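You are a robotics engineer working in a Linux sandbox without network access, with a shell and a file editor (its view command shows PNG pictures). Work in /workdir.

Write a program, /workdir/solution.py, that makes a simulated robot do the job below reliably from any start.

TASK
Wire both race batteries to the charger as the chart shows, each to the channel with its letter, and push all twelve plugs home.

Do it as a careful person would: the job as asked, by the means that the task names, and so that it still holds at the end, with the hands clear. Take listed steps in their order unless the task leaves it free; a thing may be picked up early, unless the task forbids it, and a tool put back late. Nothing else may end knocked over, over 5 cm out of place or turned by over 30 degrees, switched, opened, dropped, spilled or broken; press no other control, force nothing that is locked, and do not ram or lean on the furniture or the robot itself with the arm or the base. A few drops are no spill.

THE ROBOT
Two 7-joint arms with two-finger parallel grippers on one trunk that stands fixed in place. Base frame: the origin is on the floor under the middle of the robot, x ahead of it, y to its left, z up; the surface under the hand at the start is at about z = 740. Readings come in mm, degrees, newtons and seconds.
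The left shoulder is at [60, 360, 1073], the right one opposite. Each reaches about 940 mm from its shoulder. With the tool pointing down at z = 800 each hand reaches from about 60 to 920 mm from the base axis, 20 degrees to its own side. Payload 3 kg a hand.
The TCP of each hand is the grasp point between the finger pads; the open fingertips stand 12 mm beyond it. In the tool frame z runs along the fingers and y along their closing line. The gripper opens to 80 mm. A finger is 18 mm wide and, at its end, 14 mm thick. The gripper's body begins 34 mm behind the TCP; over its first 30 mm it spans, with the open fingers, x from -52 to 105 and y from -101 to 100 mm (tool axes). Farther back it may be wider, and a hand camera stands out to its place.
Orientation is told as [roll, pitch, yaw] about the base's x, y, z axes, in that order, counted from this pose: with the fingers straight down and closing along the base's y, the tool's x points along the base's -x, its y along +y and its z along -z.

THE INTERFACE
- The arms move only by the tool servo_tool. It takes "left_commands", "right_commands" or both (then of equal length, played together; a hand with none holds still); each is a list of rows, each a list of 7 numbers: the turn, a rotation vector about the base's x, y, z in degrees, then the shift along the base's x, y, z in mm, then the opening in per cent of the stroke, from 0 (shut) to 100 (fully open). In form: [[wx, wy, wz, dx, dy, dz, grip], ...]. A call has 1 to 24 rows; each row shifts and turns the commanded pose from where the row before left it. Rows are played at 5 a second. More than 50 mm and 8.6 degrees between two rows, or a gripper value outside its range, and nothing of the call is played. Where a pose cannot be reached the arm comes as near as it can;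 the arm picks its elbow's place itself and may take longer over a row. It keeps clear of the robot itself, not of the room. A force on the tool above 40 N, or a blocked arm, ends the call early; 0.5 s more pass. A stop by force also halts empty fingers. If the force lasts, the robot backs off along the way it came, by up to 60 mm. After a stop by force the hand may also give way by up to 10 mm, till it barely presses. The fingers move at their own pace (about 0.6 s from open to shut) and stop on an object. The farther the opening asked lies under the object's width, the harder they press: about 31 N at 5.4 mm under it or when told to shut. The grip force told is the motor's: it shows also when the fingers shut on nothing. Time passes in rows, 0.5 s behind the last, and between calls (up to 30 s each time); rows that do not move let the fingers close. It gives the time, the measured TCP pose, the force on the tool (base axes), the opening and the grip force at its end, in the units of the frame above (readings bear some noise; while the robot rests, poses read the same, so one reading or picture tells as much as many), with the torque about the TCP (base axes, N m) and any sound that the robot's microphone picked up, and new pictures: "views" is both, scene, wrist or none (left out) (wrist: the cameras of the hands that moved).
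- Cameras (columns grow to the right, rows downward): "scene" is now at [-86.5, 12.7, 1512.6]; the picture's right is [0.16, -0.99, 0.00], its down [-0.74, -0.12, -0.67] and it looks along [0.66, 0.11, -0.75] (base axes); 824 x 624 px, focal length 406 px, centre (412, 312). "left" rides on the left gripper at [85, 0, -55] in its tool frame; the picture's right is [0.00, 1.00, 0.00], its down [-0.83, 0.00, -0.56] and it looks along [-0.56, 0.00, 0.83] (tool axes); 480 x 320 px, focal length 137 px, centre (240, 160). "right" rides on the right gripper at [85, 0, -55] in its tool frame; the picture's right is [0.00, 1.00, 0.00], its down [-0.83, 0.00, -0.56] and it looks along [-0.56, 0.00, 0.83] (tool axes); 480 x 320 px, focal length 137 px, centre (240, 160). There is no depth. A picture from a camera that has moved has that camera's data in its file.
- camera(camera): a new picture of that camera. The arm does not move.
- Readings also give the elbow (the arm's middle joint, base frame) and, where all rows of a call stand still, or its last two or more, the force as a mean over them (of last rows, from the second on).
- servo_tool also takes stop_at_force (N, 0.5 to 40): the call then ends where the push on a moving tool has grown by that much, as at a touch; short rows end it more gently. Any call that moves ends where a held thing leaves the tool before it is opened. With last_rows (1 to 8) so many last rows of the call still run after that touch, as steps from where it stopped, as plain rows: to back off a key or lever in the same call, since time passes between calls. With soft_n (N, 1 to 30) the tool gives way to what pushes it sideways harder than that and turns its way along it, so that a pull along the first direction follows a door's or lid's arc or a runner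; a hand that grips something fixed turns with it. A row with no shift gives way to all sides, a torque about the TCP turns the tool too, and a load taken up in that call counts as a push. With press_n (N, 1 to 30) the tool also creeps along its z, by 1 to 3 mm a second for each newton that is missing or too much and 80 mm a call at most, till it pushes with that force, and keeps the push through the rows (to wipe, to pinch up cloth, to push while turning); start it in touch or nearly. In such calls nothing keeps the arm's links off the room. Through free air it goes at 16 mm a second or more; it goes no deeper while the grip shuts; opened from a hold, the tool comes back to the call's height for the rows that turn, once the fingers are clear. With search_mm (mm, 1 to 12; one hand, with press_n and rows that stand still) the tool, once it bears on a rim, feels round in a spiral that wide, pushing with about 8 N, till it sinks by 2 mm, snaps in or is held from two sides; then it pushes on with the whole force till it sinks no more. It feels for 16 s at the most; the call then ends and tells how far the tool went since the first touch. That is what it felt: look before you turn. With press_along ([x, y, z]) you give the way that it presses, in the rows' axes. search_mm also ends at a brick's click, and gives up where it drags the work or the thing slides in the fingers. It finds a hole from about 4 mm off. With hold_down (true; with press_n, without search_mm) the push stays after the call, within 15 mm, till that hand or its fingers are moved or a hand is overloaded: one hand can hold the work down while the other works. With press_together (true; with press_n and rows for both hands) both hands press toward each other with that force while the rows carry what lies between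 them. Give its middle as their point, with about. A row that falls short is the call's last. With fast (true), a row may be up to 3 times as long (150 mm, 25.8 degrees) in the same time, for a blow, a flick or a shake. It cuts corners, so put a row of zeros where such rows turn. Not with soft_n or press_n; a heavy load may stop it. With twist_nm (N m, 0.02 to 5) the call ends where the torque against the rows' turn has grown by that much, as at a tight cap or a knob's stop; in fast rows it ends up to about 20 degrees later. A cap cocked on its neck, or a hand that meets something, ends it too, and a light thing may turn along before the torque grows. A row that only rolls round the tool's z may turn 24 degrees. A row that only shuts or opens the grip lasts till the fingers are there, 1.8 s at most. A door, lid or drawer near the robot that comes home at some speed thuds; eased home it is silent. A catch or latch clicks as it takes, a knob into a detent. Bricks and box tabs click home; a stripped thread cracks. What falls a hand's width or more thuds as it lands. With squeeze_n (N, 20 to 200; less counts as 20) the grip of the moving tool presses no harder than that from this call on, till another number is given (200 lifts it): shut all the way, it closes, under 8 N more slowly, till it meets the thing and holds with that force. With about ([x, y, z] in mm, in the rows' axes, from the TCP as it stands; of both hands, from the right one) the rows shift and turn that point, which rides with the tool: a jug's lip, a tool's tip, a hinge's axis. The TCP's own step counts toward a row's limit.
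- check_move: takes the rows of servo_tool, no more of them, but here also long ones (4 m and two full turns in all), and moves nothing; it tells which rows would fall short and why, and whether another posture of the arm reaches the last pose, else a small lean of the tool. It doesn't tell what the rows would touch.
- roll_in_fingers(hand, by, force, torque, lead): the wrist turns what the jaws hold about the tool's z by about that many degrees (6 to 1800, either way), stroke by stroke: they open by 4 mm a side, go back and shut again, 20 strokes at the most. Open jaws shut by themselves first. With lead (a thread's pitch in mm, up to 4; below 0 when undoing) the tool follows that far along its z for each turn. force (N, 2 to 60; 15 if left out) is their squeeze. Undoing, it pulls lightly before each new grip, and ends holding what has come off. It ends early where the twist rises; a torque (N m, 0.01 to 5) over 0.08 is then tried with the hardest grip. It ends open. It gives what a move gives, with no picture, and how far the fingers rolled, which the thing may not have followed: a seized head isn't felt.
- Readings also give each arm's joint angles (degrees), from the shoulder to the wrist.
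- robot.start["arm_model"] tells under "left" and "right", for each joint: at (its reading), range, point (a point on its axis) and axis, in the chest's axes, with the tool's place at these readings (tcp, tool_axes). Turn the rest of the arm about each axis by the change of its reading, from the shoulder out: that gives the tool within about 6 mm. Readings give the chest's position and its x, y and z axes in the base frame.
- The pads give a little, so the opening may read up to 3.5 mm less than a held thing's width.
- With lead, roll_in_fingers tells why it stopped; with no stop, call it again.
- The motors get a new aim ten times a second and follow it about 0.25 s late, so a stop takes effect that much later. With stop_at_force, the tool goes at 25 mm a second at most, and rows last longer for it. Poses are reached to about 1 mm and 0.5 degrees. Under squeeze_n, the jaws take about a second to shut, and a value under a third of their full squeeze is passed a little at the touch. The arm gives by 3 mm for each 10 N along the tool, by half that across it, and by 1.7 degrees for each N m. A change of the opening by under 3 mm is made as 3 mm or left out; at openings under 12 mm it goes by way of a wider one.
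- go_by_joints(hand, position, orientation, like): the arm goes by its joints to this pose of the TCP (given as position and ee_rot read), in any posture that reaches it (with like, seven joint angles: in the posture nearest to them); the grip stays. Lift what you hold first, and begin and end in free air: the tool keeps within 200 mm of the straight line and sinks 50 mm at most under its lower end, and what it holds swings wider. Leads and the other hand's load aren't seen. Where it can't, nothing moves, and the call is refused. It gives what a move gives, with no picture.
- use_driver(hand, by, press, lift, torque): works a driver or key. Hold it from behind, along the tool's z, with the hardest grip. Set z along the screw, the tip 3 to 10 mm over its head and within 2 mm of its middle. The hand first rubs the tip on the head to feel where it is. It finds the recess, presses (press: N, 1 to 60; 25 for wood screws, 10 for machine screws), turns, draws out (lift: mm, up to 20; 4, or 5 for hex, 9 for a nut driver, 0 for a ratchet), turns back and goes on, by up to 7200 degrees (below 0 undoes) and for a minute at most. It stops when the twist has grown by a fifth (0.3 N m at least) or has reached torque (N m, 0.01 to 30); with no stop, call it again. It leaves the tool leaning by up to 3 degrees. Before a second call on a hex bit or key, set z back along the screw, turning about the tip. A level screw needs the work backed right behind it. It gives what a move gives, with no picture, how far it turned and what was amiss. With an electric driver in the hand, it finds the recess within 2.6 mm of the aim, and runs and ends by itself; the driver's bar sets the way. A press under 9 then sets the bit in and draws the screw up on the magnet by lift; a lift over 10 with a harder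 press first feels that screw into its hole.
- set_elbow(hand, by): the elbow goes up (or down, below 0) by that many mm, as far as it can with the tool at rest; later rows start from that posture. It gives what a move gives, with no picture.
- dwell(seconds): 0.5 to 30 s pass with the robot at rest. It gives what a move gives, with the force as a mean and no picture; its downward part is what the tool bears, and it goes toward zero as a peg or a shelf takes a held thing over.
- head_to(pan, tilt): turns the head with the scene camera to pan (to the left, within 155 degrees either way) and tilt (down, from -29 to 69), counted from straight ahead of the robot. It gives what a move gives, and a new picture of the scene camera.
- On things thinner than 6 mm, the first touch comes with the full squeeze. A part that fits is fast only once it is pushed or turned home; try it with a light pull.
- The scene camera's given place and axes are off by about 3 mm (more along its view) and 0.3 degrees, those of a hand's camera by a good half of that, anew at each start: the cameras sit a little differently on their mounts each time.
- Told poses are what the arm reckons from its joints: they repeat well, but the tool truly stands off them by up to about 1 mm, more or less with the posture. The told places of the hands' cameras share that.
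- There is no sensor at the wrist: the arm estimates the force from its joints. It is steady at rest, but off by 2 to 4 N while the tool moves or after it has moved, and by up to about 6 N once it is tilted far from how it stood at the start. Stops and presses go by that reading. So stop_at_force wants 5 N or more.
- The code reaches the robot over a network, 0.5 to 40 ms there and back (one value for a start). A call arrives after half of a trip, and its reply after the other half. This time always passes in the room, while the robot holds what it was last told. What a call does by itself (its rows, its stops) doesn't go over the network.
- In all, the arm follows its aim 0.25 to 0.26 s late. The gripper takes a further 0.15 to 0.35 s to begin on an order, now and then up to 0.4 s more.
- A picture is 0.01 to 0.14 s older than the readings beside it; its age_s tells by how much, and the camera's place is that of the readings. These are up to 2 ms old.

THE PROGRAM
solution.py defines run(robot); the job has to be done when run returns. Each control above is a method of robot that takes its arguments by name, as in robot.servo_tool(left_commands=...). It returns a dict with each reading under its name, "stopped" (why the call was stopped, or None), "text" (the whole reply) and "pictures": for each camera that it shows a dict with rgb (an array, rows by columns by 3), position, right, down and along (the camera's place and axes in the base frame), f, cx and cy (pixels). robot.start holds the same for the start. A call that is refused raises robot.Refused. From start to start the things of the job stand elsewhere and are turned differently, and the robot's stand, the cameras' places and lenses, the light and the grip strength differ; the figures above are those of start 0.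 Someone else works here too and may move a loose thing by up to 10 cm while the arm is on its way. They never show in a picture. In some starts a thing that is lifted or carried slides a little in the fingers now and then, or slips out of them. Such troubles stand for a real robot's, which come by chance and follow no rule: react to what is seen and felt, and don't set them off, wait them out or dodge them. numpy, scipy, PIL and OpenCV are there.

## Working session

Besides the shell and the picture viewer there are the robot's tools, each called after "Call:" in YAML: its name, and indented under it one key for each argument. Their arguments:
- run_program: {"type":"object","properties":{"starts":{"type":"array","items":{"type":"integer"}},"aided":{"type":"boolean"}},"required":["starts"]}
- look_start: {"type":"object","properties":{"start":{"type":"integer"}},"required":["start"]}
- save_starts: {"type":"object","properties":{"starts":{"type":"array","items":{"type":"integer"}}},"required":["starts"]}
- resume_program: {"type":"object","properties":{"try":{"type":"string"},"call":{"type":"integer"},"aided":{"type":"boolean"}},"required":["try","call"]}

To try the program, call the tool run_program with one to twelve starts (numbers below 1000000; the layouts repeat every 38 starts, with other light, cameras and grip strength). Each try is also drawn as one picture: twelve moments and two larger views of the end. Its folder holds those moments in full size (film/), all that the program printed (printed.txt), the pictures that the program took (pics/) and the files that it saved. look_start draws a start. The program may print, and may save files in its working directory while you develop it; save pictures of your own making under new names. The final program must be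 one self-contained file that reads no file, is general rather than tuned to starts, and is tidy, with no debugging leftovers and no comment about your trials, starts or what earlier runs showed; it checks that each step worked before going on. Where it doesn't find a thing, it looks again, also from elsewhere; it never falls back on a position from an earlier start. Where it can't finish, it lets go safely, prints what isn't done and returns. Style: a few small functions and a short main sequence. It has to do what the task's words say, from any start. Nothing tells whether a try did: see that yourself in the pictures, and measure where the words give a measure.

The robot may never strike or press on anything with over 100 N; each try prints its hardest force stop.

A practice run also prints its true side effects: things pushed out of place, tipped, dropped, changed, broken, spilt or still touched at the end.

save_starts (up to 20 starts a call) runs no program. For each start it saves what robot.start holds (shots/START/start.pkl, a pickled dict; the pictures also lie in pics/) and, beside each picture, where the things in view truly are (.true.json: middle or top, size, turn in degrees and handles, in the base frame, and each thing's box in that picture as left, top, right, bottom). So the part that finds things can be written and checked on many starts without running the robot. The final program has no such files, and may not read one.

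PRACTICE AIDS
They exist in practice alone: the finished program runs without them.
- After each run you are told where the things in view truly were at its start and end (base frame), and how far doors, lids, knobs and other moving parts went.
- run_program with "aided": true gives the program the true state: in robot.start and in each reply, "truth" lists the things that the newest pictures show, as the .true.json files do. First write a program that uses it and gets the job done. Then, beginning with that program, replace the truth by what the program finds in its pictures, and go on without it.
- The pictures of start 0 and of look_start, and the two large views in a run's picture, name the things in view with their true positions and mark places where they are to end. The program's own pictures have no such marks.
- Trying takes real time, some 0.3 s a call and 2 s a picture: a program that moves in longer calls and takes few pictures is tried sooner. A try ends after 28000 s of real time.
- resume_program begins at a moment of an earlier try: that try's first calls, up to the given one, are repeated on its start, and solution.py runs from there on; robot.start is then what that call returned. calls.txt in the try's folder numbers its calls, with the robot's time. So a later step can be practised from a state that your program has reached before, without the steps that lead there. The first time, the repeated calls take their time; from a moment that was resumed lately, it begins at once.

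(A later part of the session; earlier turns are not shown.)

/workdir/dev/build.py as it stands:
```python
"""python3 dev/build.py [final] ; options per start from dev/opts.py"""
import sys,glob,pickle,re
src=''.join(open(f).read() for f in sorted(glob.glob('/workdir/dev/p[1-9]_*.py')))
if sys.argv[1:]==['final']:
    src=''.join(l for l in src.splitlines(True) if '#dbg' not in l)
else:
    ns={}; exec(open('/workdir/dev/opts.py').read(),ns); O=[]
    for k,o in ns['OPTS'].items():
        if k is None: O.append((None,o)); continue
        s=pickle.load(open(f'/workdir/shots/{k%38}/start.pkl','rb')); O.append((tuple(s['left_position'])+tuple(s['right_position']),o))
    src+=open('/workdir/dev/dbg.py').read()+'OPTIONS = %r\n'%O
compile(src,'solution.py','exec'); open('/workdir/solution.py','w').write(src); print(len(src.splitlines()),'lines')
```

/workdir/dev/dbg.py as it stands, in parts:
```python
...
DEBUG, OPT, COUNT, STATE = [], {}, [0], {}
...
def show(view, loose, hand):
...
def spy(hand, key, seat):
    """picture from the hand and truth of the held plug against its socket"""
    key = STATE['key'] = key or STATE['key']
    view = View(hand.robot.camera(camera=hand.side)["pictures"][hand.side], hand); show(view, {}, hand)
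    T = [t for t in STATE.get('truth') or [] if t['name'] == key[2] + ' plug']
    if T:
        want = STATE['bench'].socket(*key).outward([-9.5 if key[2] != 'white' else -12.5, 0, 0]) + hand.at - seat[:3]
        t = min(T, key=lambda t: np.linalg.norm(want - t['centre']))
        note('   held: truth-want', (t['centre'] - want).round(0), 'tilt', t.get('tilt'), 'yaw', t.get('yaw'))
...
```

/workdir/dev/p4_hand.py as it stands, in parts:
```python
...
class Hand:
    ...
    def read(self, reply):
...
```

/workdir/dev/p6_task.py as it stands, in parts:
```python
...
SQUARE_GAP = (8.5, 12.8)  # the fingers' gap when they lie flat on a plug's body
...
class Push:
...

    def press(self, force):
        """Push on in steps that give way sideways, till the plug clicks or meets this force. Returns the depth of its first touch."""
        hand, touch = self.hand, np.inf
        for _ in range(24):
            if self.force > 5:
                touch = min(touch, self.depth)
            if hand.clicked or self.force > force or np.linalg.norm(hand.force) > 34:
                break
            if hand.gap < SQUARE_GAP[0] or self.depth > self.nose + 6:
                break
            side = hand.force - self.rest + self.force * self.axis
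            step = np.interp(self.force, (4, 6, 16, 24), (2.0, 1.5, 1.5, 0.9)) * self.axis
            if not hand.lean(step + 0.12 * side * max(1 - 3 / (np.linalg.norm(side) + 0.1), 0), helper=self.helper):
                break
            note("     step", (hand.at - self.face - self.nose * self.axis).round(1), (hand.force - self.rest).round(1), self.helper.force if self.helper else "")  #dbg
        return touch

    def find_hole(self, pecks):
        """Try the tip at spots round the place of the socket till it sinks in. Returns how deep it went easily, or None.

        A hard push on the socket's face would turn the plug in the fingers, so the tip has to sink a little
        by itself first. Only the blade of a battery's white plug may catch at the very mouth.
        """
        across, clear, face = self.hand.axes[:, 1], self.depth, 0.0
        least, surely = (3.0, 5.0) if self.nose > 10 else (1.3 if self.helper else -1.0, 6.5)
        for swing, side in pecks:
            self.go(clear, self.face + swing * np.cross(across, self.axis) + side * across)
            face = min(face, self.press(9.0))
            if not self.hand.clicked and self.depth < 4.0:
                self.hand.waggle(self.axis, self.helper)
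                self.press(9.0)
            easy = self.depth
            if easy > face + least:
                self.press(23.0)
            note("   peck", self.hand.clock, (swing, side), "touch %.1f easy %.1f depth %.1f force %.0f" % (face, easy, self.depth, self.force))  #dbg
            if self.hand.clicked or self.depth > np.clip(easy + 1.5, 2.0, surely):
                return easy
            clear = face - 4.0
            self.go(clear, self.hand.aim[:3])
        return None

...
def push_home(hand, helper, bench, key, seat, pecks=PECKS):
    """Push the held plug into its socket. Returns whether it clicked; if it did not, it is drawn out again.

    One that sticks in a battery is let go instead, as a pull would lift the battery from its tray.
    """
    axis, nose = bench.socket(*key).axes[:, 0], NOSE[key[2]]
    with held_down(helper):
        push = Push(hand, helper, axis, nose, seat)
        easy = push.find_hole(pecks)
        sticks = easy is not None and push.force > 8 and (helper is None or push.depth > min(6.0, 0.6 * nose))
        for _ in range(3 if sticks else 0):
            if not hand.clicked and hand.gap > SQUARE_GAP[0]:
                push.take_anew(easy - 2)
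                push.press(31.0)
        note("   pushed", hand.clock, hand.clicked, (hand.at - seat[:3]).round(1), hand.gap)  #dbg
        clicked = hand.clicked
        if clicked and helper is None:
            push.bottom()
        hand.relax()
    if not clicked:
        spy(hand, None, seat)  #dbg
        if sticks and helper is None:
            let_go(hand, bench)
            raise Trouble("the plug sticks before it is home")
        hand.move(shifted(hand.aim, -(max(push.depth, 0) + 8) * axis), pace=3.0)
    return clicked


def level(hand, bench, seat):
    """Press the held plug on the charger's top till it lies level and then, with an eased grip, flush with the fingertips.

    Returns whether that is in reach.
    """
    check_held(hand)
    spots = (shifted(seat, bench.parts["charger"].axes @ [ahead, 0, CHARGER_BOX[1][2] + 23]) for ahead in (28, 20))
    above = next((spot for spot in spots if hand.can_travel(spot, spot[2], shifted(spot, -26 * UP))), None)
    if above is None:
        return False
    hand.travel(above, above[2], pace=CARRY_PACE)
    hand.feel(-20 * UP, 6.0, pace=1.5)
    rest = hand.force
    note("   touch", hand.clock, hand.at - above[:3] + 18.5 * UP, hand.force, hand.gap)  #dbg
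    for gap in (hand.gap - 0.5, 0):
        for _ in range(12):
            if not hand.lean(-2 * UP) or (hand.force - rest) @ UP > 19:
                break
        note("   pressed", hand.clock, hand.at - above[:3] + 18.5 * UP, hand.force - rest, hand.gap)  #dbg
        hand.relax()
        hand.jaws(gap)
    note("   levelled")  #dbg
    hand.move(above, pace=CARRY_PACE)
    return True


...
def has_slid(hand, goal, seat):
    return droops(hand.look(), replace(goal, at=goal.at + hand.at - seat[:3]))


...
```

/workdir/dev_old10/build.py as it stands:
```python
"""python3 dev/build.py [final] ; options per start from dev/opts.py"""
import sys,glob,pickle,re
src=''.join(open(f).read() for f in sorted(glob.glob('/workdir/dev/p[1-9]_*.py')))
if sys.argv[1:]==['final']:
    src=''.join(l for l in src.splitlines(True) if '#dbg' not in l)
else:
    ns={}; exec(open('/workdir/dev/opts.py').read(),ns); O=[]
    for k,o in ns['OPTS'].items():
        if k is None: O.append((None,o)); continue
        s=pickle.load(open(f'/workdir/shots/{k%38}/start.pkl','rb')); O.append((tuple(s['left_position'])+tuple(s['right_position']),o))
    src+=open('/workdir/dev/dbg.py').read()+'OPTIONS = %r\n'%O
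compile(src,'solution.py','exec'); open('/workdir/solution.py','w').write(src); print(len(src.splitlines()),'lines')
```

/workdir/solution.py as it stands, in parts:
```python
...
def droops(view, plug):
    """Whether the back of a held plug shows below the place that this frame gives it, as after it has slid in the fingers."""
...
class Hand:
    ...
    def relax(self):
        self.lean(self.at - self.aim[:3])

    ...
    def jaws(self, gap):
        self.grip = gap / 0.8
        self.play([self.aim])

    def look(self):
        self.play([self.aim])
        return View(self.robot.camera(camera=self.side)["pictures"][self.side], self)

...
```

```bash
cd /workdir; cp -r dev dev_old11; python3 - <<'E'
import re
p='dev/p6_task.py'; s=open(p).read()
old=s[s.index('    def press(self, force):'):s.index('            side = hand.force - self.rest')]
new='''    def press(self, force, creep=np.inf):
        """Push on in steps that give way sideways, till the plug clicks, meets this force or creeps this far aside.

        Returns the depth of its first touch.
        """
        hand, touch, line = self.hand, np.inf, self.hand.at
        for _ in range(24):
            if self.force > 5:
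                touch = min(touch, self.depth)
            if self.force < 11:
                line = None
            elif line is None:
                line = hand.at
            elif np.linalg.norm(np.cross(hand.at - line, self.axis)) > creep:
                break
            if hand.clicked or self.force > force or np.linalg.norm(hand.force) > 34:
                break
            if hand.gap < SQUARE_GAP[0] or self.depth > self.nose + 6:
                break
'''
print(old)
E
sed -n 1,60p dev/t20.py
```

```text
    def press(self, force):
        """Push on in steps that give way sideways, till the plug clicks or meets this force. Returns the depth of its first touch."""
        hand, touch = self.hand, np.inf
        for _ in range(24):
            if self.force > 5:
                touch = min(touch, self.depth)
            if hand.clicked or self.force > force or np.linalg.norm(hand.force) > 34:
                break
            if hand.gap < SQUARE_GAP[0] or self.depth > self.nose + 6:
                break

import glob,re,numpy as np,collections
R=[];N=collections.Counter()
for run in sorted(glob.glob('runs/03[7-9]_*')+glob.glob('runs/04[0-5]_*')):
    L=open(run+'/printed.txt').read().splitlines(); key=None; steps=[]; n=0
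    for i,l in enumerate(L):
        m=re.search(r"plan \('(\w+)', '(.)', '(\w+)'\)",l)
        if m: key=m.groups()
        if 'held: ' in l: n=0; tilt=re.search(r'tilt (\d+)',l).group(1); steps=[]
        if l.startswith('     step'): steps.append([np.array(x.split(),float) for x in re.findall(r'\[([^\]]*)\]',l)[:2]])
        if l.startswith('   peck') and key:
            m=re.search(r'touch (\S+) easy (\S+) depth (\S+) force (\S+)',l); t,e,d,f=map(float,m.groups()); n+=1
            last='peck' not in next(x for x in L[i+1:] if 'peck' in x or 'pushed' in x); out=next(x for x in L[i:] if 'pushed' in x)
            kind=key[0][0].replace('A','b').replace('B','b')+('w' if key[2]=='white' else 'p')
            ax=0 if key[0]=='charger' else 2
            if last and 'True' in out: N[kind,'ok',e>=3]+=1
            hard=[s for s in steps if abs(s[1][ax])>11]
            drift=np.delete(steps[-1][0]-hard[0][0],ax) if hard else np.zeros(2)
            if e<3 and d>2.4: R.append((kind,last and 'True' in out,run[5:],n,tilt,t,e,d,f,'hard',len(hard),'drift',drift.round(1).tolist(),'R'*('regrip' in L[i+1])))
            steps=[]
print(sorted(N.items()))
for r in sorted(R): print(*r)
```

```bash
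cd /workdir; python3 - <<'E'
p='dev/p6_task.py'; s=open(p).read()
old=s[s.index('    def press(self, force):'):s.index('            side = hand.force - self.rest')]
new='''    def press(self, force, creep=np.inf):
        """Push on in steps that give way sideways, till the plug clicks, meets this force or creeps this far aside.

        Returns the depth of its first touch.
        """
        hand, touch, loaded = self.hand, np.inf, []
        for _ in range(24):
            if self.force > 5:
                touch = min(touch, self.depth)
            if self.force > 11:
                loaded.append(np.cross(hand.at, self.axis))
            if hand.clicked or self.force > force or np.linalg.norm(hand.force) > 34:
                break
            if hand.gap < SQUARE_GAP[0] or self.depth > self.nose + 6 or (loaded and np.linalg.norm(loaded[-1] - loaded[0]) > creep):
                break
'''
s=s.replace(old,new)
s=s.replace("                self.press(23.0)\n","                self.press(23.0, creep=1.5 if self.helper else np.inf)\n")
s=s.replace("    for gap in (hand.gap - 0.5, 0):\n","    for ease in (True, False):\n").replace("        hand.relax()\n        hand.jaws(gap)\n","        hand.relax()\n        hand.jaws(hand.gap - 0.8 if ease else 0)\n")
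open(p,'w').write(s)
p='dev/dbg.py'; s=open(p).read()
s=s.replace("    key = STATE['key'] = key or STATE['key']\n","    key = STATE['key'] = key or STATE['key']\n    if not hand.robot.start.get('truth'): return\n")
open(p,'w').write(s)
p='dev/p6_task.py'; s=open(p).read()
s=s.replace('''    return droops(hand.look(), replace(goal, at=goal.at + hand.at - seat[:3]))
''','''    view = hand.look()  #dbg
    show(view, {}, hand)  #dbg
    return droops(view, replace(goal, at=goal.at + hand.at - seat[:3]))  #dbg
    return droops(hand.look(), replace(goal, at=goal.at + hand.at - seat[:3]))
''')
open(p,'w').write(s)
E
python3 dev/build.py final; python3 -m pyflakes solution.py 2>&1 | head; python3 dev/build.py; grep -n "ease" solution.py
```

```text
1369 lines
python3.13: No module named pyflakes
1475 lines
1182:    """Press the held plug on the charger's top till it lies level and then, with an eased grip, flush with the fingertips.
1195:    for ease in (True, False):
1201:        hand.jaws(hand.gap - 0.8 if ease else 0)
```

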